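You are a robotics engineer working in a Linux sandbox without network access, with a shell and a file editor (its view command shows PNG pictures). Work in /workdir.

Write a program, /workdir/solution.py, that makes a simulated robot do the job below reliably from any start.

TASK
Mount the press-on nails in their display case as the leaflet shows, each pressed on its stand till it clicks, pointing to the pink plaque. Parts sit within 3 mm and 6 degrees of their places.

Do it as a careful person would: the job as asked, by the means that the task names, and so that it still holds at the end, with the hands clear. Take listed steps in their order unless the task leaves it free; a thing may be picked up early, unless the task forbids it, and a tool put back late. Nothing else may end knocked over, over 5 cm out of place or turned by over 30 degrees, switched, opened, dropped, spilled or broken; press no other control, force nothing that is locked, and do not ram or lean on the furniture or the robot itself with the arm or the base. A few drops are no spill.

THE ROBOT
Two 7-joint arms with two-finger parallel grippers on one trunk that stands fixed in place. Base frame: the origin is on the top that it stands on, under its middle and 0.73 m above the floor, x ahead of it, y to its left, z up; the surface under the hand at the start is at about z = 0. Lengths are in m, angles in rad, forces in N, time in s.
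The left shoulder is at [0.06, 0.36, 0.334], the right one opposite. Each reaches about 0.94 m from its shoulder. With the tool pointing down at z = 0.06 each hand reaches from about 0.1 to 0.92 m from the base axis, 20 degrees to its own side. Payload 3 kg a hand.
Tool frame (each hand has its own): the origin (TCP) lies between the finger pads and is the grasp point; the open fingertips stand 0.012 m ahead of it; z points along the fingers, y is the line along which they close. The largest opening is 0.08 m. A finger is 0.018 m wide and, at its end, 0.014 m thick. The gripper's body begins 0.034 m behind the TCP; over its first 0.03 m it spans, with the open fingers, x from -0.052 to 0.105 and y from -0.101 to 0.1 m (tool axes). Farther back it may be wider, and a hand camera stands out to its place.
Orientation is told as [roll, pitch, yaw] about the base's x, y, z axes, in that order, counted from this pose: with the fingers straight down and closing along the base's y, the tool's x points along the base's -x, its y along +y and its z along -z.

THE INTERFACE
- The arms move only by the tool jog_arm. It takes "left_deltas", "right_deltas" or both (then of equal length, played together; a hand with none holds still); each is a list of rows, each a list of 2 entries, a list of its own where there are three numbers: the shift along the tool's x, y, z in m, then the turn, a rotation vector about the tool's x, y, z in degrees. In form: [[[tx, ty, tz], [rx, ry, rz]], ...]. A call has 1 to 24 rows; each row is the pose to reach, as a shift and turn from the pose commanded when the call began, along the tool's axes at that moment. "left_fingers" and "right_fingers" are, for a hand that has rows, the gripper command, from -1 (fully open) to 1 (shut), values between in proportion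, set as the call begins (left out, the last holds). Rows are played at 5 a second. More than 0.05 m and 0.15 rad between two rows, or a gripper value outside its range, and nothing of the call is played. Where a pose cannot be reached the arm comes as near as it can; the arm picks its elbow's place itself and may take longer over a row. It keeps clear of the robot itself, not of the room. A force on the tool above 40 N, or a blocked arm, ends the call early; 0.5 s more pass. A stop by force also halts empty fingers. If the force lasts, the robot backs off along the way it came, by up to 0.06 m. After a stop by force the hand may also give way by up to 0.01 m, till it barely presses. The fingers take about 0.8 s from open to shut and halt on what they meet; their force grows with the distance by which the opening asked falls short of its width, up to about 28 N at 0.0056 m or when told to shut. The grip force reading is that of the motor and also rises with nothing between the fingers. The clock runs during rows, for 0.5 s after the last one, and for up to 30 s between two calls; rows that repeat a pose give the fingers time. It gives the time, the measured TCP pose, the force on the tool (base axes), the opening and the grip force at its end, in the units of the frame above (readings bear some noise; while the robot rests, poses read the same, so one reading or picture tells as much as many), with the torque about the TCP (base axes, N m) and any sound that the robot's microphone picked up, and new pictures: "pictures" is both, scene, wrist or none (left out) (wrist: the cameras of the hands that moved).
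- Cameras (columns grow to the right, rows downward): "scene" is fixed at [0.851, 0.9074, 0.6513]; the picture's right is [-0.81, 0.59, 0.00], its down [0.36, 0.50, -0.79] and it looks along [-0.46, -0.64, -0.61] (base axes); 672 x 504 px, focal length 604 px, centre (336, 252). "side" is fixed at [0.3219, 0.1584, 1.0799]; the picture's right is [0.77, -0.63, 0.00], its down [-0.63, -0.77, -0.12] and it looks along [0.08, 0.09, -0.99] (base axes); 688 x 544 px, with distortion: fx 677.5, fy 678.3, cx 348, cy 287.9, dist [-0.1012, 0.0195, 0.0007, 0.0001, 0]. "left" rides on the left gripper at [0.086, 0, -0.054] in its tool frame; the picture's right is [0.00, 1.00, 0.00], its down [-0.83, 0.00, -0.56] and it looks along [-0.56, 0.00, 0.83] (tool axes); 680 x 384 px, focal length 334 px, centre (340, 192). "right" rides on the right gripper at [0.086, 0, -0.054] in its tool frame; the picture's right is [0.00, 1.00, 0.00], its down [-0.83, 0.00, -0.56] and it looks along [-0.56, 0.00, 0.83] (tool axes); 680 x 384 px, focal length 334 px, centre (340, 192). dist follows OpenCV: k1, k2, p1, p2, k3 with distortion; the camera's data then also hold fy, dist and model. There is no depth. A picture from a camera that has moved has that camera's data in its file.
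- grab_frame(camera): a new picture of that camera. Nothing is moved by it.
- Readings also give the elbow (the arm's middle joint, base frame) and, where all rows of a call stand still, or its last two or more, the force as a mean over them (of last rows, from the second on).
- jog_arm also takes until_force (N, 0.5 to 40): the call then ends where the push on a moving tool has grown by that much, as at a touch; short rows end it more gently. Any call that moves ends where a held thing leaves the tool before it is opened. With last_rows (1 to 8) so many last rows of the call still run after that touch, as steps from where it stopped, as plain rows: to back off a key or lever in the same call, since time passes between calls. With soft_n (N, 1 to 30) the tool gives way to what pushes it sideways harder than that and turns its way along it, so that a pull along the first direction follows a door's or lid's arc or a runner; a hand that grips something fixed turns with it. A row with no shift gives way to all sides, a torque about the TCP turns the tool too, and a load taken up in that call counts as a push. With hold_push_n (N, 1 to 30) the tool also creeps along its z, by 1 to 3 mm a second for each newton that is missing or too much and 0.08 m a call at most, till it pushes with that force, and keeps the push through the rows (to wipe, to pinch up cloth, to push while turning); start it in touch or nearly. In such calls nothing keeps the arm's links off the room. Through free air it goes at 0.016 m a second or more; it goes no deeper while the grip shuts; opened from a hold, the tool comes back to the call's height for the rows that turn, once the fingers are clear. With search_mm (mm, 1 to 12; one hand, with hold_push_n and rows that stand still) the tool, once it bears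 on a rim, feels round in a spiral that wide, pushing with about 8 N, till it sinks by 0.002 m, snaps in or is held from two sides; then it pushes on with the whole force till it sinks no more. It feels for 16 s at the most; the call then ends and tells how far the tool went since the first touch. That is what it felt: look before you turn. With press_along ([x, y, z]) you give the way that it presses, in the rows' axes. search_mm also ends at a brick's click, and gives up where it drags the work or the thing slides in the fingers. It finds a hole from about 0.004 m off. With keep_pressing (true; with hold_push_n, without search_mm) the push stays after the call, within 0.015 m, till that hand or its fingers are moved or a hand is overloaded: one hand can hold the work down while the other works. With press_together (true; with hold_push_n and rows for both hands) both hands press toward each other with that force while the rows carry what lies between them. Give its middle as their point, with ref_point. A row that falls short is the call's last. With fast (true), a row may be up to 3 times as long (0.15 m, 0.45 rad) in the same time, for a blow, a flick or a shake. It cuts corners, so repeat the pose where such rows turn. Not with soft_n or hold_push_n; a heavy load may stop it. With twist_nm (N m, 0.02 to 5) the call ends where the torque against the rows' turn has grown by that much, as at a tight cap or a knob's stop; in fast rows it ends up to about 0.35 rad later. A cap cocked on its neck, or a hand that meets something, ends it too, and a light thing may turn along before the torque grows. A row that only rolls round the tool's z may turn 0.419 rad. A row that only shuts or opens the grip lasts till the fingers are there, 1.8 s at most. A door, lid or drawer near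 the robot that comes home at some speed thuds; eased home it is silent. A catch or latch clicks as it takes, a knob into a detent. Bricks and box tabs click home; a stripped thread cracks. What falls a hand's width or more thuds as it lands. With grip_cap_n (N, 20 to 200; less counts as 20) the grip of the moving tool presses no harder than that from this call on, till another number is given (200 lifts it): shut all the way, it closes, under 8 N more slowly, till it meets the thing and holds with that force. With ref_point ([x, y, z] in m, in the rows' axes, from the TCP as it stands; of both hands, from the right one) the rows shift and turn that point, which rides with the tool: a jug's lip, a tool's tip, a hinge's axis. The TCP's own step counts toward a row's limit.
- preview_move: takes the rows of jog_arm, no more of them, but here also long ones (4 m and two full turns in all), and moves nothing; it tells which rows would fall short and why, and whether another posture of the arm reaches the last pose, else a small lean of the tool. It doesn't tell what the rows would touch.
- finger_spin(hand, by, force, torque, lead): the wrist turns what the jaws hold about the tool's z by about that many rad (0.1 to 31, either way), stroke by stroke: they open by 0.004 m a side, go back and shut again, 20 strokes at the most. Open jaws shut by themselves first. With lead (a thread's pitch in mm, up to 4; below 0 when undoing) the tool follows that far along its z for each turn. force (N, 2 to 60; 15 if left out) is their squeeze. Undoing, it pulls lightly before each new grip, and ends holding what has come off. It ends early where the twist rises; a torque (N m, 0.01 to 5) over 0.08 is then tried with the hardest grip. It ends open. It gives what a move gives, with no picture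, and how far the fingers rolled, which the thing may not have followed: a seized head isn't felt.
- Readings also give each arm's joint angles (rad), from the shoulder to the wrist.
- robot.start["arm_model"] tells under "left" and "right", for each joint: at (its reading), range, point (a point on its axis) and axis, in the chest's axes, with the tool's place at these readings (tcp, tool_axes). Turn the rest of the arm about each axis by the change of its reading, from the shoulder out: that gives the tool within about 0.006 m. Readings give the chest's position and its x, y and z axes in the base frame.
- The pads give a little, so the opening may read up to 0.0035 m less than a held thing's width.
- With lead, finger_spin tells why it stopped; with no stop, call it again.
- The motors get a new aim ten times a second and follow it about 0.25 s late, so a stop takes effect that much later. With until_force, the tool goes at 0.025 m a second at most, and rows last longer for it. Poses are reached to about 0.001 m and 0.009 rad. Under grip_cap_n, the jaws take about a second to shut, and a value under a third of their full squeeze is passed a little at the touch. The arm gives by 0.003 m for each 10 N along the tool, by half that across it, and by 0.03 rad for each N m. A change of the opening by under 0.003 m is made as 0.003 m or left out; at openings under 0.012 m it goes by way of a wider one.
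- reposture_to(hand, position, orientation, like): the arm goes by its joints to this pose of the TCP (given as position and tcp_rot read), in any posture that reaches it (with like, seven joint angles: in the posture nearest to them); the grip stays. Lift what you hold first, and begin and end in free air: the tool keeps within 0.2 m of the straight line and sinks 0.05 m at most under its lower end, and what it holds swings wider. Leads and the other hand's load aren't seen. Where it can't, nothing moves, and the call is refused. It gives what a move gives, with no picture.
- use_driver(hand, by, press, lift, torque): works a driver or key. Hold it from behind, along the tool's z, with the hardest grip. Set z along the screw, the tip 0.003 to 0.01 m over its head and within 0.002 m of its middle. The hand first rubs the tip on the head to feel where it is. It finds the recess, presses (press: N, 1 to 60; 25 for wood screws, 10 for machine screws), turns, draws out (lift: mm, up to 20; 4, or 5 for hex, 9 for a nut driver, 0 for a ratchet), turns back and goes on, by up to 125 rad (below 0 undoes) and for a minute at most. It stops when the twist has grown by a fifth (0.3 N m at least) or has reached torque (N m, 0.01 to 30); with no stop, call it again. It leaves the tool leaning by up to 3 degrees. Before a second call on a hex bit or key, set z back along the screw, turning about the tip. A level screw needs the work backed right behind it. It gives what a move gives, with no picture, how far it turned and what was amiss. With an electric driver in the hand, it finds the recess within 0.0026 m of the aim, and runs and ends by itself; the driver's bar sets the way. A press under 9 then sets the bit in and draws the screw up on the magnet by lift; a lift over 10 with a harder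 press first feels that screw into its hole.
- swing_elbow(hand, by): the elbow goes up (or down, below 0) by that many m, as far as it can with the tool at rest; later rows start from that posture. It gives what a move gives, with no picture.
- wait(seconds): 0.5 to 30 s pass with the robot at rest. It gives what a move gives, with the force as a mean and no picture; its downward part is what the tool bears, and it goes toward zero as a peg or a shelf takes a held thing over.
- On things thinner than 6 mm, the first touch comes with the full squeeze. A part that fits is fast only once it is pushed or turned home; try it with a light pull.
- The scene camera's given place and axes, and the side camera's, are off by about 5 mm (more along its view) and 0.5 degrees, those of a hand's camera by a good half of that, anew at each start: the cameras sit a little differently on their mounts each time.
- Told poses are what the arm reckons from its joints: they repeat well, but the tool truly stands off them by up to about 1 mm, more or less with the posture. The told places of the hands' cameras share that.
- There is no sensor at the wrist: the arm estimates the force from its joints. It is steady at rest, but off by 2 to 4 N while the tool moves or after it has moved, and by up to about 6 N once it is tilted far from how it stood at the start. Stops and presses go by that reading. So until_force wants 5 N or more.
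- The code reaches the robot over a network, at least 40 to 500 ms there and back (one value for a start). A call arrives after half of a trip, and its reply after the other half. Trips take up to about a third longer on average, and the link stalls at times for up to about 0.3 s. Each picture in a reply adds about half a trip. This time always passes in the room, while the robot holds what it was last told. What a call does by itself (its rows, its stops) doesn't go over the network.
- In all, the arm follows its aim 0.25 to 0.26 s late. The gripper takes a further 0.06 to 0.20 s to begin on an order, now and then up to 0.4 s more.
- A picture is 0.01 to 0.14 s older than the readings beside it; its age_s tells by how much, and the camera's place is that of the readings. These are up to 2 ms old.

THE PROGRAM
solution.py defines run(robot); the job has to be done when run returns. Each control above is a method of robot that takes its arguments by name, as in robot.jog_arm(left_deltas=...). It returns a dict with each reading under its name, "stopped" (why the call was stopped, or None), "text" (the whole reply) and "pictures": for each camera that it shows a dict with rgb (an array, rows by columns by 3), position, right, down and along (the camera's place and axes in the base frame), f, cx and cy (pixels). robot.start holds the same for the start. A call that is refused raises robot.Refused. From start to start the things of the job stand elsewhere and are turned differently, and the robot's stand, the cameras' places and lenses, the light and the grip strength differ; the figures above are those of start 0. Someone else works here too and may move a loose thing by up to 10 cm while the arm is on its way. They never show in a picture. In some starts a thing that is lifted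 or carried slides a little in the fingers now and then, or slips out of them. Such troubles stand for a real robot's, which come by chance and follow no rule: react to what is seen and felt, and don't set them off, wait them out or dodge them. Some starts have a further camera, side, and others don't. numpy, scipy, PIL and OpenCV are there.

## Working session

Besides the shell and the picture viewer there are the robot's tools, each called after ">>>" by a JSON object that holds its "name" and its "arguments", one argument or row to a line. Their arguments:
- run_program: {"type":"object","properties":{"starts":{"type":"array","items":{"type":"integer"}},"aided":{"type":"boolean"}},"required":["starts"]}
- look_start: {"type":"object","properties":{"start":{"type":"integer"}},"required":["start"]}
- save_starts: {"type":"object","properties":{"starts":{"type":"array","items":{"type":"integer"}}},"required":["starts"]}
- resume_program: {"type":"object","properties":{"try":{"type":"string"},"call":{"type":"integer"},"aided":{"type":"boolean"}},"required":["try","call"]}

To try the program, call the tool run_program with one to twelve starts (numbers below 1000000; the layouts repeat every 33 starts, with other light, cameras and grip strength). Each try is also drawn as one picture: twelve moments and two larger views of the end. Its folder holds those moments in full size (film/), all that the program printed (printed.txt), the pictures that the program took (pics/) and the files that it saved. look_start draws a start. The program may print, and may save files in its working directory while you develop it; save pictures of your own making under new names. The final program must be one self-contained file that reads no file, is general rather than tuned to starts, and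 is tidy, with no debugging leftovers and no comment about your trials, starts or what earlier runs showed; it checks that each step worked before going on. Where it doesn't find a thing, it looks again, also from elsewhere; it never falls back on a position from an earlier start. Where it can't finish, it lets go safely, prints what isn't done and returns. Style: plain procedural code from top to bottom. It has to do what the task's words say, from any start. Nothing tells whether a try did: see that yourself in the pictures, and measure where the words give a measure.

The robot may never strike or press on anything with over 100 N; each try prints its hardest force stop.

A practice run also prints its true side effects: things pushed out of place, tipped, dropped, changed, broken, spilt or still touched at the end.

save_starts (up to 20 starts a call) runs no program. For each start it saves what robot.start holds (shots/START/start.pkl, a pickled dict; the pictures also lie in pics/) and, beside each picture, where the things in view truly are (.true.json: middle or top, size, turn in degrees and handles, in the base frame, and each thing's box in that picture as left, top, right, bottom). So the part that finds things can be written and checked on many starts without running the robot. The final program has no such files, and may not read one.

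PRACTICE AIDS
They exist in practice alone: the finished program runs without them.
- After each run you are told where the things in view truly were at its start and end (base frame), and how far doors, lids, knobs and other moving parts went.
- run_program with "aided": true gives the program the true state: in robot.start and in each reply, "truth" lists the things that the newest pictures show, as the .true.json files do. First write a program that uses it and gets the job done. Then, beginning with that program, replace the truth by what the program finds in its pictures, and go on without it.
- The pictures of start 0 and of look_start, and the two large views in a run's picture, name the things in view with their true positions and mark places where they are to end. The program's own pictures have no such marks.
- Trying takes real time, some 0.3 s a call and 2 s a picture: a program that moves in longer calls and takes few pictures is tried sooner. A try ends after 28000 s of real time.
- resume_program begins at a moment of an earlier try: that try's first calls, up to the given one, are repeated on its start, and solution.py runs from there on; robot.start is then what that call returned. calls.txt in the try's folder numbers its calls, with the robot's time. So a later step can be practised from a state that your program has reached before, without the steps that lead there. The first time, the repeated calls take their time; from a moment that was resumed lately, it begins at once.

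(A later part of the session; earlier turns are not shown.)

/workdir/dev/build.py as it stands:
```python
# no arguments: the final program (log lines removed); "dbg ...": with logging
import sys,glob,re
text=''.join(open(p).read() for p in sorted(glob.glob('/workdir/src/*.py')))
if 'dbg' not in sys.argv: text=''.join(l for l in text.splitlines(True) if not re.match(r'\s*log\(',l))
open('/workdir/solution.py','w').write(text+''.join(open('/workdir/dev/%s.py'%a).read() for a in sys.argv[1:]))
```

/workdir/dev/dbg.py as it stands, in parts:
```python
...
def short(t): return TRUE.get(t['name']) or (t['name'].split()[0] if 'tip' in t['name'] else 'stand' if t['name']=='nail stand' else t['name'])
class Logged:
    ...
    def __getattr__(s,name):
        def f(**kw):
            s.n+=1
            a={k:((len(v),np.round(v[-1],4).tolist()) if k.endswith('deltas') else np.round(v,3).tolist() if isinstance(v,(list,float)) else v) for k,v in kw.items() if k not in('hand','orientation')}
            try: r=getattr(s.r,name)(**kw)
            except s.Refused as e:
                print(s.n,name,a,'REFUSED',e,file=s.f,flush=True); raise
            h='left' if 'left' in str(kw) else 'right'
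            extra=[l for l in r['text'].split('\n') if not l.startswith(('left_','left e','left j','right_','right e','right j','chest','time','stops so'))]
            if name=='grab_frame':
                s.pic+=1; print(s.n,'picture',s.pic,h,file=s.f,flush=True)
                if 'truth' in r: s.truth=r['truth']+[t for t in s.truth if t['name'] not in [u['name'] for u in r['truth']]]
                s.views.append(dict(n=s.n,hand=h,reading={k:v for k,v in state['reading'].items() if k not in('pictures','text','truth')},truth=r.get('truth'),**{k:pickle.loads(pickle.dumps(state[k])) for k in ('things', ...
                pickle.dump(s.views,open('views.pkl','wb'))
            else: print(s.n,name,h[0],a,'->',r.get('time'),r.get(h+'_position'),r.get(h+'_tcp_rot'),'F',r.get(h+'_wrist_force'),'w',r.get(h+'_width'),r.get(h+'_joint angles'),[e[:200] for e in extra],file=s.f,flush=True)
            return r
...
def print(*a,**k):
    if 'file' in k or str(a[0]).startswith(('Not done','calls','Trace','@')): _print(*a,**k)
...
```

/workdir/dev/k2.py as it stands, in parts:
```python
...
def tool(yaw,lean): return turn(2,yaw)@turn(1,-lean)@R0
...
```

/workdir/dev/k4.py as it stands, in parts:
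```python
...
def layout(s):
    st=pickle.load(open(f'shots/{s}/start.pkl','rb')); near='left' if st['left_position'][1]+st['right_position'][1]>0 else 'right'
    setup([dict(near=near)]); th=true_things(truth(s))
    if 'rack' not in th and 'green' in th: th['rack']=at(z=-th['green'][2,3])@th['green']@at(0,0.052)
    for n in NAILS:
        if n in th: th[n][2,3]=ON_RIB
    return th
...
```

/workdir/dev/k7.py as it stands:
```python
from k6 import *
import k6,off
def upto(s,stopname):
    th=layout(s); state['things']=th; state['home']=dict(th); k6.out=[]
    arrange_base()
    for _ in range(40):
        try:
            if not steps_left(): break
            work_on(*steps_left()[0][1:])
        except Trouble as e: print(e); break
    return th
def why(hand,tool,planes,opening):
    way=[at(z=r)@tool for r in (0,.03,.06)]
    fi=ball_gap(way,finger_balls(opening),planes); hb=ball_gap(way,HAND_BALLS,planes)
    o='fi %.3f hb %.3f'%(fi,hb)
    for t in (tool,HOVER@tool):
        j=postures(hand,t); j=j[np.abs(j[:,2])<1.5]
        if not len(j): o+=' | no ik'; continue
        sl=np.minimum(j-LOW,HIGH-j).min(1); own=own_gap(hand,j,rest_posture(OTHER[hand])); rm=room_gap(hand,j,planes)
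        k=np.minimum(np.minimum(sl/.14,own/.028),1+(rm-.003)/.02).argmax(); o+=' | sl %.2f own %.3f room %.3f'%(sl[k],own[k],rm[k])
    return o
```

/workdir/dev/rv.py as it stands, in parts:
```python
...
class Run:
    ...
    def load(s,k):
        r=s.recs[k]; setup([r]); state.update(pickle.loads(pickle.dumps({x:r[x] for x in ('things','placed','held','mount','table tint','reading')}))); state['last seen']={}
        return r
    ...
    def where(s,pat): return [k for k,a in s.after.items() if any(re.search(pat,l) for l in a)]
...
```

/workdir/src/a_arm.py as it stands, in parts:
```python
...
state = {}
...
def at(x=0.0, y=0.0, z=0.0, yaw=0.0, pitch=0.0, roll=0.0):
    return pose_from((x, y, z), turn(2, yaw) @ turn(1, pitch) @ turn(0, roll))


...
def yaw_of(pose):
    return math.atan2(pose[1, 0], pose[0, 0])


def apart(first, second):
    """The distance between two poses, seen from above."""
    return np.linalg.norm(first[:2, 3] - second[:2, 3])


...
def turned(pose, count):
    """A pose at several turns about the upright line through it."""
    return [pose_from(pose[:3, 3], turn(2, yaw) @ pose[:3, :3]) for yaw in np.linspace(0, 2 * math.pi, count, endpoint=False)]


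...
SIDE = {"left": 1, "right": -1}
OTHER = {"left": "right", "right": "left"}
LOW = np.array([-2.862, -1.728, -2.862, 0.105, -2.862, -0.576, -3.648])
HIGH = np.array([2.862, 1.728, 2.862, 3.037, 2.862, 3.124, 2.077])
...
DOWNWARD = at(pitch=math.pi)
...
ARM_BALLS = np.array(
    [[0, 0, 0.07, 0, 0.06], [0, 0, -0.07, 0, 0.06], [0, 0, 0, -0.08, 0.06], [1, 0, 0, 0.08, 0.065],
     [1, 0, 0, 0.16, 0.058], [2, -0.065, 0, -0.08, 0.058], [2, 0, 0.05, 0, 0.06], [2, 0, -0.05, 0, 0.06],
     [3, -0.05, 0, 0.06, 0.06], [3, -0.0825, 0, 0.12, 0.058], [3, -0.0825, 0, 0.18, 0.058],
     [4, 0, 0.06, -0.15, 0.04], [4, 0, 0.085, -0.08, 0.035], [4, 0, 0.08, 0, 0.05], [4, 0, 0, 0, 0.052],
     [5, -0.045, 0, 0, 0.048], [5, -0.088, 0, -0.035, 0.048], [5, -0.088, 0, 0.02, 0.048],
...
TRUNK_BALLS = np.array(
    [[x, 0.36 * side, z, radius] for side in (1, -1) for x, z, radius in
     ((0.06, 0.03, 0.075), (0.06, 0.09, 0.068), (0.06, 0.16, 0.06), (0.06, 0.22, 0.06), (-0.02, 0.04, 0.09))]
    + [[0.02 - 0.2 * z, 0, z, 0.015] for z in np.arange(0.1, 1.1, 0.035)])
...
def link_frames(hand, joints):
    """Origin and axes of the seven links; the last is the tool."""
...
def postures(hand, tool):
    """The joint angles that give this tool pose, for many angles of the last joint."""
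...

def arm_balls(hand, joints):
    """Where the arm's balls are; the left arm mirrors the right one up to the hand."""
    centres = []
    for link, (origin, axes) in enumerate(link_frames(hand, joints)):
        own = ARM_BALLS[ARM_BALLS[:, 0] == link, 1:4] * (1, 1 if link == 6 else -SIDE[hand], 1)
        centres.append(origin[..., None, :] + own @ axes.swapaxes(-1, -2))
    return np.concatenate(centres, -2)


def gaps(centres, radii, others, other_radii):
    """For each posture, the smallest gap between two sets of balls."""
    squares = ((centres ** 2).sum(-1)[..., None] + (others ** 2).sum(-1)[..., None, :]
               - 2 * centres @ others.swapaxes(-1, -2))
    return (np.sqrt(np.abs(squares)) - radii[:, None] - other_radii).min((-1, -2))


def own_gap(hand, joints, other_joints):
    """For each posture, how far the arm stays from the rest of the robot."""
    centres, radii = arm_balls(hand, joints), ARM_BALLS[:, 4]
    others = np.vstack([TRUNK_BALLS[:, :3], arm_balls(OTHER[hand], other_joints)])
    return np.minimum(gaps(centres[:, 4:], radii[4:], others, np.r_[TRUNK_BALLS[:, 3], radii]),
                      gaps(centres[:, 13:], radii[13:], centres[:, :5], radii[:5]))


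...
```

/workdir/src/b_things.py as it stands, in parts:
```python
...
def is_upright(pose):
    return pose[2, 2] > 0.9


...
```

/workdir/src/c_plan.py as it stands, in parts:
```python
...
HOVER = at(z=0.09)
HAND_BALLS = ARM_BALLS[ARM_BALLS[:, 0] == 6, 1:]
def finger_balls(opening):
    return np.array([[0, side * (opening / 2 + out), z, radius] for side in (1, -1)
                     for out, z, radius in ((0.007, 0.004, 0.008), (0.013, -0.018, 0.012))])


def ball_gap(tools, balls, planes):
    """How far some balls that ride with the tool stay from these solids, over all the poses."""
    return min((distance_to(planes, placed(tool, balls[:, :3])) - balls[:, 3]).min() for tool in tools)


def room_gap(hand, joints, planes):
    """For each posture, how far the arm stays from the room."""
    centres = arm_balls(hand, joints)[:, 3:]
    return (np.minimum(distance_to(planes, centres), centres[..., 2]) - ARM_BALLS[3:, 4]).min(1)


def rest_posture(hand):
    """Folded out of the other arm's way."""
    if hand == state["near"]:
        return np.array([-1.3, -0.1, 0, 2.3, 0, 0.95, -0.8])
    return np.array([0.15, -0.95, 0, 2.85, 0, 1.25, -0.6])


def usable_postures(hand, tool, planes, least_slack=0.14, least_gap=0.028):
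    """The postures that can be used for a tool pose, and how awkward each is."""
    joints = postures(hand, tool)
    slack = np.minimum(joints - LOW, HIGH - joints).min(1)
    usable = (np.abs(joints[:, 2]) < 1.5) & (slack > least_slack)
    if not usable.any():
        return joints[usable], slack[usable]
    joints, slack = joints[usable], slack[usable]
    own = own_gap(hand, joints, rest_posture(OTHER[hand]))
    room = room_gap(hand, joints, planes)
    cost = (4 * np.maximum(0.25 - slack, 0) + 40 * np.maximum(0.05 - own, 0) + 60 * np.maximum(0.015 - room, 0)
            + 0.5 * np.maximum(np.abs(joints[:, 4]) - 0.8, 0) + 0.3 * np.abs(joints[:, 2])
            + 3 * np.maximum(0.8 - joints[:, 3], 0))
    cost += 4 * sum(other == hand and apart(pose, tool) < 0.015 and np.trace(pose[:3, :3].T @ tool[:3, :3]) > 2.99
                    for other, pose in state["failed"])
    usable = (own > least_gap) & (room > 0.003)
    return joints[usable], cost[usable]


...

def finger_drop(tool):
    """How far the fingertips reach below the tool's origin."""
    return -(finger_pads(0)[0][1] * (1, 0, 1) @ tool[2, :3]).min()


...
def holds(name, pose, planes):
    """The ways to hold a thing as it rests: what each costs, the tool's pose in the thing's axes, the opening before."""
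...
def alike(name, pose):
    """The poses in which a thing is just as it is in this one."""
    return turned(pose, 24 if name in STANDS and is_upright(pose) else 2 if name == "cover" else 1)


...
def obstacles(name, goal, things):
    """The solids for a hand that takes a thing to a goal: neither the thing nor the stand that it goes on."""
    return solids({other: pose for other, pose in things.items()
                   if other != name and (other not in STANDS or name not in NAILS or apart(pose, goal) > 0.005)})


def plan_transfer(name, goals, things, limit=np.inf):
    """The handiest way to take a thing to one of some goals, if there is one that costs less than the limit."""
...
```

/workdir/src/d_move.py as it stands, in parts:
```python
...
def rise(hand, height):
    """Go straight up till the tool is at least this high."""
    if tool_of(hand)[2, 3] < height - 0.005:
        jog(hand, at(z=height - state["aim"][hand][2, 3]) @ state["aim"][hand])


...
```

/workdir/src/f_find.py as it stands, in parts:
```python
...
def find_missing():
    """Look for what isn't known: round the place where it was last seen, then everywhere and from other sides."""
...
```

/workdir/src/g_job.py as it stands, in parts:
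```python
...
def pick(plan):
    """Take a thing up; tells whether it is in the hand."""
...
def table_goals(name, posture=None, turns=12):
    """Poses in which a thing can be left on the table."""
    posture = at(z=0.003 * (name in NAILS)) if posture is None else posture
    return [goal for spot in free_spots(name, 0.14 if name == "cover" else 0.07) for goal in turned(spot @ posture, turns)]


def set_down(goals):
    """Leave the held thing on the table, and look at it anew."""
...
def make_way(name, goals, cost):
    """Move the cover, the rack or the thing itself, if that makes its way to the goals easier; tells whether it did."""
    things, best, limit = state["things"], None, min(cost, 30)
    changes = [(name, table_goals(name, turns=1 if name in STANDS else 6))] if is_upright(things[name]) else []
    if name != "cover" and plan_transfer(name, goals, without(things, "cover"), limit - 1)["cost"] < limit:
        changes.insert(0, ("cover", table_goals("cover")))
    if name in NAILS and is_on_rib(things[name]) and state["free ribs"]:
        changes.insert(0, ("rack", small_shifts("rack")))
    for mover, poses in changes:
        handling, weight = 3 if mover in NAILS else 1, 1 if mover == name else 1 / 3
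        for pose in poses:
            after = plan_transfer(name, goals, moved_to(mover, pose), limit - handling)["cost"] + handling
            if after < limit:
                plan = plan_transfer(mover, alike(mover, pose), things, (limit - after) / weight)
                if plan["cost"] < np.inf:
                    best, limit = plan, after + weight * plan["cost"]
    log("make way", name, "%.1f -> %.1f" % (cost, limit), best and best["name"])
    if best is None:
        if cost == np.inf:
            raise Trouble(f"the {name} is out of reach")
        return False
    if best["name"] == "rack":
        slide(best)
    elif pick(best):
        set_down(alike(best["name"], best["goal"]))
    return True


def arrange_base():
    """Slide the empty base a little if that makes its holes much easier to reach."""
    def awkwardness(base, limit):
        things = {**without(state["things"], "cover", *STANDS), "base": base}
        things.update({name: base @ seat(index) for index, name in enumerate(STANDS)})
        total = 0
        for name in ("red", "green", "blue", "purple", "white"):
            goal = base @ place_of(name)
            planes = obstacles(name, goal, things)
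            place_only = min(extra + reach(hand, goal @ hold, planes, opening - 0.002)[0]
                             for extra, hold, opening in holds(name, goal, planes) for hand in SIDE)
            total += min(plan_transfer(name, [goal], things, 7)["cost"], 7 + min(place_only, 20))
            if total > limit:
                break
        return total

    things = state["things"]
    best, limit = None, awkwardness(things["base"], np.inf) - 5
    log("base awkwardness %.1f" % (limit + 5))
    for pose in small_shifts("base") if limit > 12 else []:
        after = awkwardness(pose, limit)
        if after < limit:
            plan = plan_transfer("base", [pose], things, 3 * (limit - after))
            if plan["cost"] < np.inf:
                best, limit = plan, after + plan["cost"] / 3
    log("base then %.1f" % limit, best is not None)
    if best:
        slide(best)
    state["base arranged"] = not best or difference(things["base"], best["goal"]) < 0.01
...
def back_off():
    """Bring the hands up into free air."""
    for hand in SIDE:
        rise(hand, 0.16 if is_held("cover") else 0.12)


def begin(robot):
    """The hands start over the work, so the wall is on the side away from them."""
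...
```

```bash
cd /workdir
python3 - <<'E'
import re
p='/workdir/src/a_arm.py'; s=open(p).read()
s=s.replace('''def arm_balls(hand, joints):''','''def lowered(hand, joints, depth):
    """The postures to which a jog straight down leads, as it turns the joints no more than it has to."""
    for _ in range(4):
        frames = link_frames(hand, joints)
        axes = np.stack([own[..., 1] if i % 2 else -SIDE[hand] * own[..., 2] for i, (_, own) in enumerate(frames)], 1)
        levers = frames[6][0][:, None] - np.stack([frames[i][0] for i in (0, 0, 0, 3, 4, 5, 6)], 1)
        motion = np.concatenate([np.cross(axes, levers), axes], -1)
        joints = joints - (motion @ np.linalg.inv(motion.swapaxes(1, 2) @ motion + 1e-6 * np.eye(6)))[..., 2] * depth / 4
    return joints


def arm_balls(hand, joints):''')
s=s.replace('''    return np.minimum(gaps(centres[:, 4:], radii[4:], others, np.r_[TRUNK_BALLS[:, 3], radii]),
                      gaps(centres[:, 13:], radii[13:], centres[:, :5], radii[:5]))''','''    outside_foot = (np.abs(centres - (0.019, -0.36 * SIDE[hand], 0.07)) - (0.113, 0.095, 0.07)).clip(0)
    return np.min([gaps(centres[:, 4:], radii[4:], others, np.r_[TRUNK_BALLS[:, 3], radii]),
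                   gaps(centres[:, 13:], radii[13:], centres[:, :5], radii[:5]),
                   (np.linalg.norm(outside_foot, axis=-1) - radii).min(1) + 0.018], 0)''')
open(p,'w').write(s)
p='/workdir/src/c_plan.py'; s=open(p).read()
a=s.index('def usable_postures'); b=s.index('def finger_drop')
s=s[:a]+'''def awkwardness(hand, joints, planes, least_slack, least_gap):
    """For each posture, how awkward it is; endless if it can't be used."""
    slack = np.minimum(joints - LOW, HIGH - joints).min(1)
    own, room = own_gap(hand, joints, rest_posture(OTHER[hand])), room_gap(hand, joints, planes)
    cost = (4 * np.maximum(0.25 - slack, 0) + 40 * np.maximum(0.05 - own, 0) + 60 * np.maximum(0.015 - room, 0)
            + 0.5 * np.maximum(np.abs(joints[:, 4]) - 0.8, 0) + 0.3 * np.abs(joints[:, 2])
            + 3 * np.maximum(0.8 - joints[:, 3], 0))
    return np.where((slack > least_slack) & (own > least_gap) & (room > 0.003), cost, np.inf)


def usable_postures(hand, tool, planes):
    """The postures in which the arm can be sent to a tool pose, and what each costs."""
    joints = postures(hand, tool)
    joints = joints[(np.abs(joints[:, 2]) < 1.5) & (np.minimum(joints - LOW, HIGH - joints).min(1) > 0.14)]
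    cost = awkwardness(hand, joints, planes, 0.14, 0.028) if len(joints) else np.zeros(0)
    cost += 12 * sum(other == hand and apart(pose, tool) < 0.02 and np.trace(pose[:3, :3].T @ tool[:3, :3]) > 2.985
                     for other, pose in state["failed"])
    return joints[cost < np.inf], cost[cost < np.inf]


def reach(hand, tool, planes, opening):
    """The cost of working at a pose, and the posture from which to go down to it."""
    way = [at(z=rise) @ tool for rise in (0, 0.03, 0.06)]
    fingers = ball_gap(way, finger_balls(opening), planes)
    if fingers < 0.0005 or ball_gap(way, HAND_BALLS, planes) < 0.003:
        return np.inf, None
    high, high_cost = usable_postures(hand, HOVER @ tool, planes)
    if not len(high):
        return np.inf, None
    low = lowered(hand, high, HOVER[2, 3])
    cost = awkwardness(hand, low, planes, 0.05, 0.023) + 0.5 * high_cost + 4 * np.maximum(np.abs(low - high).max(1) - 0.3, 0)
    return cost.min() + 60 * max(0.008 - fingers, 0), high[cost.argmin()] if cost.min() < np.inf else None


'''+s[b:]
open(p,'w').write(s)
p='/workdir/src/g_job.py'; s=open(p).read()
s=s.replace('def awkwardness(base','def toil(base').replace('awkwardness(things["base"]','toil(things["base"]').replace('after = awkwardness(','after = toil(')
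open(p,'w').write(s)
E
cd dev; (python3 k6.py $(seq 0 2 32) > /tmp/a.txt 2>&1 &  python3 k6.py $(seq 1 2 31) > /tmp/b.txt 2>&1; wait); cat /tmp/a.txt /tmp/b.txt | sort -n | sed -E 's/<base awk[^>]*> //; s/<base then [0-9.]* False> //; s/make way //g; s/ [A-Z][lr][0-3]\.[0-9]//g' | cut -c1-230 | head -40
```

```text
0 l <base then 25.5 True> SLIDE base r1.4 Br4.0 <white inf -> 3.7 rack> SLIDE rack r1.3 23s
1 l <red inf -> 2.3 cover> down 16s
2 r <base then 17.2 True> SLIDE base l1.5 Br4.8 <green 5.7 -> 2.9 rack> SLIDE rack r0.5 18s
3 l <base then 17.6 True> SLIDE base l2.5 Wl4.0 24s
4 l <base then 33.8 True> SLIDE base l5.1 <stand 3 5.6 -> 4.0 stand 3> down <stand 0 6.7 -> 3.5 stand 0> down <blue inf -> 5.0 rack> SLIDE rack r2.2 <white inf -> 30.0 None> !!! the white is out of reach 51s
5 l <base then 15.6 True> SLIDE base r2.5 <purple inf -> 2.5 rack> SLIDE rack r0.9 31s
6 l <base then 11.6 True> SLIDE base r0.8 Pl4.9 25s
7 l <blue inf -> 2.5 rack> SLIDE rack l0.2 6s
8 r <stand 1 inf -> 8.5 cover> down <stand 1 7.5 -> 7.5 None> Sr7.5 76s
9 r <stand 1 6.2 -> 6.2 None> Sl6.2 Cl4.5 5s
10 l 7s
11 r <base then 11.0 True> SLIDE base l0.6 33s
12 l Sl4.1 <white inf -> 2.2 rack> SLIDE rack l0.3 9s
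13 l 5s
14 l <blue inf -> 3.1 rack> SLIDE rack r0.9 <purple inf -> 2.2 rack> SLIDE rack r1.0 24s
15 r <stand 0 inf -> 30.0 None> !!! the stand 0 is out of reach 10s
16 r <stand 3 8.2 -> 8.2 None> Sr8.2 12s
17 l <base then 15.5 True> SLIDE base l0.6 <purple inf -> 2.4 rack> SLIDE rack r1.0 28s
18 r Sr4.1 <red 5.1 -> 4.6 red> down Pr4.9 <green 5.2 -> 1.9 rack> SLIDE rack r0.0 28s
19 r <base then 14.3 True> SLIDE base l1.3 Gr4.1 26s
20 l <base then 14.3 True> SLIDE base l5.5 19s
21 r <base then 26.8 True> SLIDE base l0.6 <white 5.8 -> 2.5 rack> SLIDE rack r0.4 <purple 8.4 -> 4.1 purple> down <green inf -> 5.7 green> down 35s
22 r 6s
23 l <base then 12.8 True> SLIDE base r1.9 Rr4.8 28s
24 l <blue inf -> 2.6 rack> SLIDE rack r0.9 <white inf -> 2.4 rack> SLIDE rack l0.7 9s
25 l <base then 13.0 True> SLIDE base r1.5 32s
26 r <base then 26.5 True> SLIDE base r10.8 <stand 3 inf -> 8.7 cover> down <stand 3 7.6 -> 7.6 None> Sr7.6 Rr4.8 Br4.0 Pr4.5 Gr4.7 77s
27 l Sl4.6 13s
28 l <base then 23.5 True> SLIDE base r3.0 <blue inf -> 5.1 rack> SLIDE rack l0.3 Br4.0 26s
29 l Pl4.7 3s
30 r <base then -1.0 False> 3s
31 r <base then 18.6 True> SLIDE base l1.7 <white 5.3 -> 4.0 rack> SLIDE rack r0.2 24s
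32 l 6s
```

```bash
cd /workdir/dev && grep -n "def lowered\|def awkwardness\|def toil" ../src/*.py && cat > g5.py <<'E'
from k7 import *
for s,name in ((15,'stand 0'),(4,'white')):
    th=upto(s,name); print(s,th[name][:3,3].round(3),{k:th[k][:2,3].round(2).tolist() for k in ('base','cover','rack')})
    planes=obstacles(name,at(),th); rows=[]
    for extra,hold,op in holds(name,th[name],planes):
        for p in alike(name,th[name]):
            for h in SIDE:
                tool=p@hold; way=[at(z=r)@tool for r in (0,.03,.06)]
                fi=ball_gap(way,finger_balls(op),planes); hb=ball_gap(way,HAND_BALLS,planes)
                if fi<.0005 or hb<.003: continue
                j=postures(h,HOVER@tool); j=j[np.abs(j[:,2])<1.5]
                if not len(j): continue
                lo=lowered(h,j,.09); R=rest_posture(OTHER[h])
                sl=lambda j:np.minimum(j-LOW,HIGH-j).min(1)
                m=np.stack([sl(j)/.14,own_gap(h,j,R)/.028,1+(room_gap(h,j,planes)-.003)/.02,sl(lo)/.05,own_gap(h,lo,R)/.023,1+(room_gap(h,lo,planes)-.003)/.02],1)
                k=m.min(1).argmax(); rows.append((m[k].min(),h[0],round(math.asin(tool[2,0]),2),round(yaw_of(tool@DOWNWARD),2),m[k],j[k]))
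    rows.sort(key=lambda r:-r[0])
    for r in rows[:5]: print(*r[1:])
E
python3 g5.py | head -20
```

```text
../src/a_arm.py:155:def lowered(hand, joints, depth):
../src/c_plan.py:32:def awkwardness(hand, joints, planes, least_slack, least_gap):
../src/g_job.py:155:    def toil(base, limit):
the stand 0 is out of reach
15 [ 0.2  -0.33  0.  ] {'base': [0.36, -0.27], 'cover': [0.3, -0.12], 'rack': [0.57, -0.35]}
l 0.5 0.72 [2.11 0.74 3.94 6.83 0.75 1.05] [0.78 0.76 0.58 1.77 0.16 0.53 1.78]
l 0.5 0.72 [2.11 0.74 3.94 6.83 0.75 1.05] [0.78 0.76 0.58 1.77 0.16 0.53 1.78]
l 0.5 -0.33 [1.74 0.81 3.99 2.64 0.71 1.28] [ 0.59  1.48  1.38  1.14 -0.92  1.54  1.33]
l 0.5 -0.33 [1.74 0.81 3.99 2.64 0.71 1.28] [ 0.59  1.48  1.38  1.14 -0.92  1.54  1.33]
l 0.5 -0.33 [1.84 0.83 4.29 2.94 0.71 1.28] [ 0.59  1.47  1.37  1.14 -0.91  1.55  1.33]
the white is out of reach
4 [0.11 0.23 0.03] {'base': [0.28, 0.34], 'cover': [0.54, 0.25], 'rack': [0.14, 0.17]}
r -0.42 2.69 [ 5.83  1.3   3.84 18.15  0.77  1.46] [ 2.05  0.53 -0.66  2.07  1.09  0.82 -2.07]
r -0.3 2.69 [ 5.89  1.27  4.14 18.41  0.42  2.05] [ 2.04  0.52 -0.62  2.07  0.91  0.75 -1.92]
r 0.45 -0.45 [0.68 0.79 4.68 1.89 0.33 1.87] [ 0.41  0.76  0.99  2.15 -0.35  0.49  1.98]
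l -0.3 2.69 [0.21 1.45 4.14 2.87 1.22 1.78] [ 1.75  0.07 -0.91  2.86 -2.81 -0.55  0.08]
r 0.3 -0.45 [0.32 0.62 4.83 0.12 0.08 1.61] [ 0.58  0.63  0.85  2.12 -0.32  0.53  2.03]
```

```bash
cd /workdir && python3 - <<'E'
p='/workdir/src/a_arm.py'; s=open(p).read()
s=s.replace("- radii).min(1) + 0.018], 0)","- radii).min(1) + 0.013], 0)")
open(p,'w').write(s)
p='/workdir/src/c_plan.py'; s=open(p).read()
s=s.replace('''def awkwardness(hand, joints, planes, least_slack, least_gap):''','''def awkwardness(hand, joints, planes, least_slack):''')
s=s.replace('''    cost = (4 * np.maximum(0.25 - slack, 0) + 40 * np.maximum(0.05 - own, 0) + 60 * np.maximum(0.015 - room, 0)
            + 0.5 * np.maximum(np.abs(joints[:, 4]) - 0.8, 0) + 0.3 * np.abs(joints[:, 2])
            + 3 * np.maximum(0.8 - joints[:, 3], 0))
    return np.where((slack > least_slack) & (own > least_gap) & (room > 0.003), cost, np.inf)''','''    cost = (4 * np.maximum(0.25 - slack, 0) + 40 * np.maximum(0.05 - own, 0) + 500 * np.maximum(0.025 - own, 0)
            + 60 * np.maximum(0.015 - room, 0) + 0.5 * np.maximum(np.abs(joints[:, 4]) - 0.8, 0)
            + 0.3 * np.abs(joints[:, 2]) + 3 * np.maximum(0.8 - joints[:, 3], 0))
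    return np.where((slack > least_slack) & (own > 0.013) & (room > 0.003), cost, np.inf)''')
s=s.replace("awkwardness(hand, joints, planes, 0.14, 0.028)","awkwardness(hand, joints, planes, 0.14)").replace("awkwardness(hand, low, planes, 0.05, 0.023)","awkwardness(hand, low, planes, 0.05)")
open(p,'w').write(s)
E
cd dev; cat > g6.py <<'E'
from k7 import *
th=layout(15); state['things']=th
for q in ([0.78,0.76,0.58,1.77,0.16,0.53,1.78],):
    j=np.array([q]); c=arm_balls('left',j)[0]; r=ARM_BALLS[:,4]
    O=np.vstack([TRUNK_BALLS,np.c_[arm_balls('right',rest_posture('right')),r]])
    g=np.linalg.norm(c[4:,None]-O[:,:3],axis=-1)-r[4:,None]-O[:,3]; i,k=np.unravel_index(g.argmin(),g.shape); print(g.min(),ARM_BALLS[i+4],c[i+4],k-len(TRUNK_BALLS),O[k])
E
python3 g6.py; (python3 k6.py 15 8 > /tmp/a.txt 2>&1 &  python3 k6.py 4 26 > /tmp/b.txt 2>&1; wait); cat /tmp/a.txt /tmp/b.txt | sort -n | sed -E 's/<base awk[^>]*> //; s/<base then [0-9.]* False> //; s/make way //g; s/ [A-Z][lr][0-3]\.[0-9]//g' | cut -c1-330 | head
```

```text
0.02427048720159715 [4.   0.   0.08 0.   0.05] [ 0.18 -0.22  0.33] 0 [ 0.13 -0.34  0.33  0.06]
4 l <base then 33.8 True> SLIDE base l5.5 Sl4.7 Sl4.2 <blue 13.3 -> 5.1 rack> SLIDE rack r3.6 <white inf -> 10.3 rack> SLIDE rack r7.8 <white 6.7 -> 6.7 None> Wl6.7 <green inf -> 3.9 rack> SLIDE rack r0.9 39s
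8 r <stand 1 12.5 -> 8.5 cover> down <stand 1 7.5 -> 7.5 None> Sr7.5 78s
15 r <stand 4 6.0 -> 6.0 None> Sr6.0 <stand 0 8.3 -> 8.3 None> Sl8.3 <red inf -> 4.7 red> down Br4.7 17s
26 r <base then 24.6 True> SLIDE base l4.9 <stand 3 11.0 -> 8.7 cover> down <stand 3 7.6 -> 7.6 None> Sr7.6 Rr4.8 Br4.0 Pr4.5 Gr4.7 87s
```

```bash
cd /workdir && python3 - <<'E'
p='/workdir/dev/dbg.py'; s=open(p).read()
s=s.replace("for k in ('things','placed','held','mount','near','table tint')","for k in state if k not in ('robot','reading','rng')")
open(p,'w').write(s)
E
cat > dev/exp_resume.py <<'E'

def restore(robot,run,k):
    """state as at picture k of an earlier run"""
    begin(robot); r=pickle.load(open('/workdir/runs/%s/views.pkl'%run,'rb'))[k-1]
    state.update({'calibrated':{'left','right'},'base arranged':True,'home':dict(r['things'])})
    state.update({x:r[x] for x in r if x not in ('n','hand','reading','truth','aim')})
    side=SIDE[state['near']]; state.update(along=np.array([1,side,0])/2**.5,inward=np.array([1,-side,0])/2**.5)
def true_of(name):
    return [t for t in state['robot'].truth if short(t)==name][0]
E
cat > dev/exp_flip.py <<'E'

def _run(robot):
    restore(robot,'033_start4',82); th=state['things']; state['last seen']['red']=at(.3,.57); state['failed']=[]
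    for mode,rot in [('table',2.0),('table',2.0),('table',2.0),('table',2.0),('table',1.9),('table',1.9),('table',2.1),('table',2.1)]+[('cover',2.0)]*6:
      try:
        back_off()
        if state['held']: set_down(table_goals('red'))
        find_missing(); t=true_of('red'); print('@ found z %.3f up %.2f true tilt'%(th['red'][2,3],th['red'][2,2]),t.get('tilt'),np.round(t['centre'],3))
        ang=rot if is_upright(th['red']) else math.pi-rot
        for h in np.arange(0,.04,.003):
            if mode=='table': goals=[g for way in (1,-1) for g in table_goals('red',at(z=.05+h,roll=way*ang))]
            else: goals=[th['cover']@at(x,y,.068,yaw)@g for x,y,yaw in ((0,-.009,0),(0,.009,math.pi),(.069,0,-math.pi/2),(-.069,0,math.pi/2)) for way in (1,-1) for g in turned(at(z=.017+h,roll=way*ang),2)]
            plan=plan_transfer('red',goals,th,9)
            if plan['cost']<9: break
        print('@',mode,rot,'h %.3f cost %.1f'%(h,plan['cost']),plan.get('goal',np.eye(4))[:3,3].round(3))
        if plan['cost']<9 and pick(plan): set_down(goals)
      except Trouble as e: print('@ trouble',str(e)[:70])
    back_off(); find_missing(); t=true_of('red'); print('@ true tilt',t.get('tilt'),np.round(t['centre'],3))
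E
python3 dev/build.py dbg exp_resume exp_flip
```

```text
(no output)
```

>>> {"name": "resume_program", "arguments": {
  "try": "033_start4",
  "call": 355,
  "aided": true
}}

```text
start 4: the program ran to its end; ended at 1111 s after 154 calls; force stops 2, the hardest at 40 N; side effects: none; picture: runs/034_start4/film.png
truly, at the start (base frame, m): nail display base middle [0.256, 0.371, 0.011], turned -159.0 degrees; nail stand middle [0.59, 0.503, 0.023], turned 64.0 degrees; nail stand middle [0.448, 0.463, 0.023], turned 168.0 degrees; nail stand middle [0.397, 0.274, 0.023], turned -176.0 degrees; nail stand middle [0.374, 0.538, 0.023], turned 99.0 degrees; nail stand middle [0.466, 0.353, 0.023], turned -157.0 degrees; clear cover middle [0.538, 0.247, 0.034], turned 25.0 degrees; red nail tip middle [0.141, 0.185, 0.03], turned -103.0 degrees; blue nail tip middle [0.04, 0.145, 0.03], turned -103.0 degrees; white nail tip middle [0.061, 0.222, 0.03], turned 77.0 degrees; purple nail tip middle [0.135, 0.141, 0.03], turned 77.0 degrees; green nail tip middle [0.049, 0.184, 0.031], turned -103.0 degrees; leaflet middle [0.696, 0.098, 0.133], turned -139.0 degrees
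truly, at the end (base frame, m): nail display base middle [0.271, 0.358, 0.011], turned -153.0 degrees; nail stand middle [0.406, 0.147, 0.007], turned -5.0 degrees; nail stand middle [0.27, 0.358, 0.037], turned 128.0 degrees; nail stand middle [0.383, 0.053, 0.01], turned 95.0 degrees; nail stand middle [0.237, 0.341, 0.037], turned -32.0 degrees; nail stand middle [0.304, 0.375, 0.037], turned 153.0 degrees; clear cover middle [0.538, 0.247, 0.034], turned 25.0 degrees; red nail tip middle [0.404, 0.053, 0.009], turned 158.0 degrees; blue nail tip middle [0.04, 0.145, 0.03], turned -103.0 degrees; white nail tip middle [0.061, 0.222, 0.03], turned 77.0 degrees; purple nail tip middle [0.135, 0.141, 0.03], turned 77.0 degrees; green nail tip middle [0.049, 0.184, 0.031], turned -103.0 degrees; nail polish bottle middle [0.265, -0.4, 0.037], turned -149.0 degrees; nail drying block middle [0.099, 0.172, 0.016], turned -103.0 degrees; nail polish bottle middle [0.209, -0.506, 0.037], turned -128.0 degrees; leaflet middle [0.696, 0.098, 0.133], turned -139.0 degrees
@ found z 0.003 up 1.00 true tilt 94 [0.402 0.044 0.009]
@ table 2.0 h 0.009 cost 3.9 [0.382 0.141 0.059]
@ trouble the red isn't where it was
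@ found z 0.003 up -1.00 true tilt 94 [0.402 0.044 0.009]
@ table 2.0 h 0.015 cost 3.0 [0.382 0.141 0.065]
@ found z 0.003 up 1.00 true tilt 94 [0.402 0.044 0.009]
@ table 2.0 h 0.009 cost 4.4 [0.382 0.141 0.059]
@ trouble the red isn't where it was
@ found z 0.003 up -1.00 true tilt 94 [0.402 0.044 0.009]
@ table 2.0 h 0.015 cost 3.1 [0.382 0.141 0.065]
@ trouble the fingers didn't get the red
@ found z 0.003 up -1.00 true tilt 94 [0.404 0.053 0.009]
@ table 1.9 h 0.003 cost 2.6 [0.382 0.141 0.053]
@ trouble the red isn't where it was
@ found z 0.003 up -1.00 true tilt 94 [0.404 0.053 0.009]
@ table 1.9 h 0.003 cost 3.3 [ 0.325 -0.085  0.053]
@ trouble the red isn't where it was
@ found z 0.003 up -1.00 true tilt 94 [0.404 0.053 0.009]
@ table 2.1 h 0.033 cost 3.1 [ 0.325 -0.085  0.083]
@ trouble the red isn't where it was
@ found z 0.003 up -1.00 true tilt 94 [0.404 0.053 0.009]
@ table 2.1 h 0.030 cost 3.3 [0.382 0.028 0.08 ]
@ trouble the red isn't where it was
@ found z 0.003 up -1.00 true tilt 94 [0.404 0.053 0.009]
@ cover 2.0 h 0.000 cost 3.0 [0.537 0.257 0.085]
@ found z 0.003 up 1.00 true tilt 94 [0.404 0.053 0.009]
@ cover 2.0 h 0.000 cost 3.1 [0.537 0.257 0.085]
@ trouble the red isn't where it was
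@ found z 0.003 up -1.00 true tilt 94 [0.404 0.053 0.009]
@ cover 2.0 h 0.000 cost 3.4 [0.537 0.257 0.085]
@ trouble the red isn't where it was
@ found z 0.003 up -1.00 true tilt 94 [0.404 0.053 0.009]
@ cover 2.0 h 0.000 cost 3.4 [0.537 0.257 0.085]
@ trouble the red isn't where it was
@ found z 0.003 up -1.00 true tilt 94 [0.404 0.053 0.009]
@ cover 2.0 h 0.000 cost 3.4 [0.537 0.257 0.085]
@ trouble the red isn't where it was
@ found z 0.003 up -1.00 true tilt 94 [0.404 0.053 0.009]
@ cover 2.0 h 0.000 cost 2.7 [0.537 0.257 0.085]
@ trouble the red isn't where it was
@ true tilt 94 [0.404 0.053 0.009]
calls 154 pics 49 real 430 cpu 140
```

```bash
cd /workdir && python3 - <<'E'
p='/workdir/dev/exp_flip.py'; s=open(p).read()
s=s.replace("""    restore(robot,'033_start4',82); th=state['things']; state['last seen']['red']=at(.3,.57); state['failed']=[]
""","""    begin(robot); [rise(h,.34) for h in SIDE]; th=state['things']
""")
s=s.replace("print('@ found z %.3f up %.2f true tilt'%(th['red'][2,3],th['red'][2,2]),t.get('tilt'),np.round(t['centre'],3))","print('@ z %.3f up %.0f true'%(th['red'][2,3],th['red'][2,2]),t.get('tilt'),np.round(t['centre'],3),end=' ')")
s=s.replace("print('@',mode,rot,'h %.3f cost %.1f'%(h,plan['cost']),plan.get('goal',np.eye(4))[:3,3].round(3))","print('@',mode,rot,'c%.1f'%plan['cost'],plan.get('goal',np.eye(4))[:3,3].round(3))")
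s=s.replace("[('table',2.0),('table',2.0),('table',2.0),('table',2.0),('table',1.9),('table',1.9),('table',2.1),('table',2.1)]+[('cover',2.0)]*6","[('table',2.0)]*4+[('table',1.9)]*4+[('cover',2.0)]*6")
open(p,'w').write(s)
E
python3 dev/build.py dbg exp_resume exp_flip
```

```text
(no output)
```

>>> {"name": "run_program", "arguments": {
  "starts": [12,29,13],
  "aided": true
}}

```text
start 12: the program ran to its end; ended at 99 s after 56 calls; force stops 0; side effects: nail red is still touched; picture: runs/035_start12/film.png
truly, at the start (base frame, m): nail display base middle [0.398, 0.62, 0.011], turned 175.0 degrees; nail stand middle [0.219, 0.361, 0.023], turned 152.0 degrees; nail stand middle [0.226, 0.427, 0.023], turned 16.0 degrees; nail stand middle [0.508, 0.242, 0.023], turned 175.0 degrees; nail stand middle [0.344, 0.448, 0.023], turned -110.0 degrees; nail stand middle [0.454, 0.081, 0.023], turned 54.0 degrees; clear cover middle [0.348, 0.243, 0.034], turned -107.0 degrees; red nail tip middle [0.304, 0.031, 0.03], turned -136.0 degrees; blue nail tip middle [0.197, 0.052, 0.03], turned -136.0 degrees; white nail tip middle [0.257, 0.105, 0.03], turned 44.0 degrees; purple nail tip middle [0.275, -0.002, 0.03], turned 44.0 degrees; green nail tip middle [0.225, 0.08, 0.031], turned -136.0 degrees; leaflet middle [0.576, -0.017, 0.133], turned -127.0 degrees; nail drying block middle [0.262, 0.043, 0.016], turned -136.0 degrees
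truly, at the end (base frame, m): nail display base middle [0.308, 0.593, 0.011], turned 175.0 degrees; nail stand middle [0.219, 0.361, 0.023], turned 152.0 degrees; nail stand middle [0.226, 0.427, 0.023], turned 16.0 degrees; nail stand middle [0.508, 0.242, 0.023], turned 175.0 degrees; nail stand middle [0.344, 0.448, 0.023], turned -110.0 degrees; nail stand middle [0.454, 0.081, 0.023], turned 54.0 degrees; clear cover middle [0.348, 0.243, 0.034], turned -107.0 degrees; red nail tip middle [0.48, 0.529, 0.108], turned 66.0 degrees; blue nail tip middle [0.197, 0.052, 0.03], turned -136.0 degrees; white nail tip middle [0.257, 0.105, 0.03], turned 44.0 degrees; purple nail tip middle [0.275, -0.002, 0.03], turned 44.0 degrees; green nail tip middle [0.225, 0.08, 0.031], turned -136.0 degrees; nail polish bottle middle [0.265, -0.4, 0.037], turned -149.0 degrees; nail polish bottle middle [0.209, -0.506, 0.037], turned -128.0 degrees
@ z 0.030 up 1 true 0 [0.304 0.031 0.03 ] @ table 2.0 c2.4 [0.467 0.509 0.056]
@ z 0.003 up -1 true 180 [0.48  0.529 0.003] @ table 2.0 c5.0 [0.58  0.566 0.05 ]
@ trouble the place for the red is out of reach
@ trouble the place for the red is out of reach
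@ trouble the place for the red is out of reach
@ trouble the place for the red is out of reach
@ trouble the place for the red is out of reach
@ trouble the place for the red is out of reach
@ trouble the place for the red is out of reach
@ trouble the place for the red is out of reach
@ trouble the place for the red is out of reach
@ trouble the place for the red is out of reach
@ trouble the place for the red is out of reach
@ trouble the place for the red is out of reach
@ trouble the place for the red is out of reach
@ true tilt 180 [0.48  0.529 0.003]
calls 56 pics 16 real 111 cpu 20

start 29: the program ran to its end; ended at 32 s after 24 calls; force stops 0; side effects: none; picture: runs/035_start29/film.png
truly, at the start (base frame, m): nail display base middle [0.446, 0.242, 0.011], turned -29.0 degrees; nail stand middle [0.536, 0.472, 0.023], turned 82.0 degrees; nail stand middle [0.486, 0.417, 0.023], turned -175.0 degrees; nail stand middle [0.254, 0.283, 0.023], turned -132.0 degrees; nail stand middle [0.567, 0.34, 0.023], turned 104.0 degrees; nail stand middle [0.435, 0.435, 0.023], turned 13.0 degrees; clear cover middle [0.311, 0.009, 0.034], turned -135.0 degrees; red nail tip middle [0.196, 0.047, 0.03], turned -172.0 degrees; blue nail tip middle [0.122, 0.127, 0.03], turned -172.0 degrees; white nail tip middle [0.202, 0.135, 0.03], turned 8.0 degrees; purple nail tip middle [0.153, 0.037, 0.03], turned 8.0 degrees; green nail tip middle [0.162, 0.133, 0.031], turned -172.0 degrees; leaflet middle [0.696, 0.108, 0.133], turned -123.0 degrees
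truly, at the end (base frame, m): nail display base middle [0.446, 0.242, 0.011], turned -29.0 degrees; nail stand middle [0.536, 0.472, 0.023], turned 82.0 degrees; nail stand middle [0.486, 0.417, 0.023], turned -175.0 degrees; nail stand middle [0.254, 0.283, 0.023], turned -132.0 degrees; nail stand middle [0.567, 0.34, 0.023], turned 104.0 degrees; nail stand middle [0.435, 0.435, 0.023], turned 13.0 degrees; clear cover middle [0.311, 0.009, 0.034], turned -135.0 degrees; red nail tip middle [0.196, 0.047, 0.03], turned -172.0 degrees; blue nail tip middle [0.122, 0.127, 0.03], turned -172.0 degrees; white nail tip middle [0.202, 0.135, 0.03], turned 8.0 degrees; purple nail tip middle [0.153, 0.037, 0.03], turned 8.0 degrees; green nail tip middle [0.162, 0.133, 0.031], turned -172.0 degrees; nail polish bottle middle [0.265, -0.4, 0.037], turned -149.0 degrees; nail polish bottle middle [0.209, -0.506, 0.037], turned -128.0 degrees
@ z 0.030 up 1 true 0 [0.196 0.047 0.03 ] @ table 2.0 cinf [0. 0. 0.]
@ z 0.030 up 1 true 0 [0.196 0.047 0.03 ] @ table 2.0 cinf [0. 0. 0.]
@ z 0.030 up 1 true 0 [0.196 0.047 0.03 ] @ table 2.0 cinf [0. 0. 0.]
@ z 0.030 up 1 true 0 [0.196 0.047 0.03 ] @ table 2.0 cinf [0. 0. 0.]
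@ z 0.030 up 1 true 0 [0.196 0.047 0.03 ] @ table 1.9 cinf [0. 0. 0.]
@ z 0.030 up 1 true 0 [0.196 0.047 0.03 ] @ table 1.9 cinf [0. 0. 0.]
@ z 0.030 up 1 true 0 [0.196 0.047 0.03 ] @ table 1.9 cinf [0. 0. 0.]
@ z 0.030 up 1 true 0 [0.196 0.047 0.03 ] @ table 1.9 cinf [0. 0. 0.]
@ z 0.030 up 1 true 0 [0.196 0.047 0.03 ] @ cover 2.0 cinf [0. 0. 0.]
@ z 0.030 up 1 true 0 [0.196 0.047 0.03 ] @ cover 2.0 cinf [0. 0. 0.]
@ z 0.030 up 1 true 0 [0.196 0.047 0.03 ] @ cover 2.0 cinf [0. 0. 0.]
@ z 0.030 up 1 true 0 [0.196 0.047 0.03 ] @ cover 2.0 cinf [0. 0. 0.]
@ z 0.030 up 1 true 0 [0.196 0.047 0.03 ] @ cover 2.0 cinf [0. 0. 0.]
@ z 0.030 up 1 true 0 [0.196 0.047 0.03 ] @ cover 2.0 cinf [0. 0. 0.]
@ true tilt 0 [0.196 0.047 0.03 ]
calls 24 pics 10 real 96 cpu 61

start 13: the program ran to its end; ended at 227 s after 124 calls; force stops 0; side effects: none; picture: runs/035_start13/film.png
truly, at the start (base frame, m): nail display base middle [0.346, 0.247, 0.011], turned -136.0 degrees; nail stand middle [0.494, 0.365, 0.023], turned -130.0 degrees; nail stand middle [0.238, 0.283, 0.023], turned 176.0 degrees; nail stand middle [0.545, 0.406, 0.023], turned 39.0 degrees; nail stand middle [0.301, 0.329, 0.023], turned 111.0 degrees; nail stand middle [0.352, 0.362, 0.023], turned -56.0 degrees; clear cover middle [0.502, 0.195, 0.034], turned 64.0 degrees; red nail tip middle [0.144, 0.127, 0.03], turned -156.0 degrees; blue nail tip middle [0.052, 0.185, 0.03], turned -156.0 degrees; white nail tip middle [0.126, 0.214, 0.03], turned 24.0 degrees; purple nail tip middle [0.106, 0.107, 0.03], turned 24.0 degrees; green nail tip middle [0.088, 0.201, 0.031], turned -156.0 degrees; leaflet middle [0.607, 0.016, 0.133], turned -137.0 degrees
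truly, at the end (base frame, m): nail display base middle [0.346, 0.247, 0.011], turned -136.0 degrees; nail stand middle [0.494, 0.365, 0.023], turned -130.0 degrees; nail stand middle [0.238, 0.283, 0.023], turned 176.0 degrees; nail stand middle [0.545, 0.406, 0.023], turned 39.0 degrees; nail stand middle [0.301, 0.329, 0.023], turned 111.0 degrees; nail stand middle [0.352, 0.362, 0.023], turned -56.0 degrees; clear cover middle [0.502, 0.195, 0.034], turned 64.0 degrees; red nail tip middle [0.447, 0.023, 0.003], turned 141.0 degrees; blue nail tip middle [0.052, 0.185, 0.03], turned -156.0 degrees; white nail tip middle [0.126, 0.214, 0.03], turned 24.0 degrees; purple nail tip middle [0.106, 0.107, 0.03], turned 24.0 degrees; green nail tip middle [0.088, 0.201, 0.031], turned -156.0 degrees; nail polish bottle middle [0.265, -0.4, 0.037], turned -149.0 degrees; nail polish bottle middle [0.209, -0.506, 0.037], turned -128.0 degrees; nail drying block middle [0.109, 0.154, 0.016], turned -156.0 degrees
@ z 0.030 up 1 true 0 [0.144 0.127 0.03 ] @ table 2.0 c4.6 [0.297 0.057 0.056]
@ z 0.003 up 1 true 1 [0.282 0.005 0.003] @ table 2.0 c2.8 [0.665 0.311 0.056]
@ trouble the place for the red is out of reach
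@ z 0.003 up 1 true 1 [0.325 0.029 0.003] @ table 2.0 c6.2 [0.325 0.028 0.059]
@ trouble the place for the red is out of reach
@ z 0.003 up 1 true 1 [ 0.296 -0.112  0.003] @ table 2.0 c3.2 [0.665 0.311 0.053]
@ trouble the red slipped out of the fingers
@ z 0.003 up -1 true 180 [0.447 0.023 0.003] @ table 1.9 cinf [0. 0. 0.]
@ z 0.003 up -1 true 180 [0.447 0.023 0.003] @ table 1.9 cinf [0. 0. 0.]
@ z 0.003 up -1 true 180 [0.447 0.023 0.003] @ table 1.9 cinf [0. 0. 0.]
@ z 0.003 up -1 true 180 [0.447 0.023 0.003] @ table 1.9 cinf [0. 0. 0.]
@ z 0.003 up -1 true 180 [0.447 0.023 0.003] @ cover 2.0 cinf [0. 0. 0.]
@ z 0.003 up -1 true 180 [0.447 0.023 0.003] @ cover 2.0 cinf [0. 0. 0.]
@ z 0.003 up -1 true 180 [0.447 0.023 0.003] @ cover 2.0 cinf [0. 0. 0.]
@ z 0.003 up -1 true 180 [0.447 0.023 0.003] @ cover 2.0 cinf [0. 0. 0.]
@ z 0.003 up -1 true 180 [0.447 0.023 0.003] @ cover 2.0 cinf [0. 0. 0.]
@ z 0.003 up -1 true 180 [0.447 0.023 0.003] @ cover 2.0 cinf [0. 0. 0.]
@ true tilt 180 [0.447 0.023 0.003]
calls 124 pics 32 real 252 cpu 45
```

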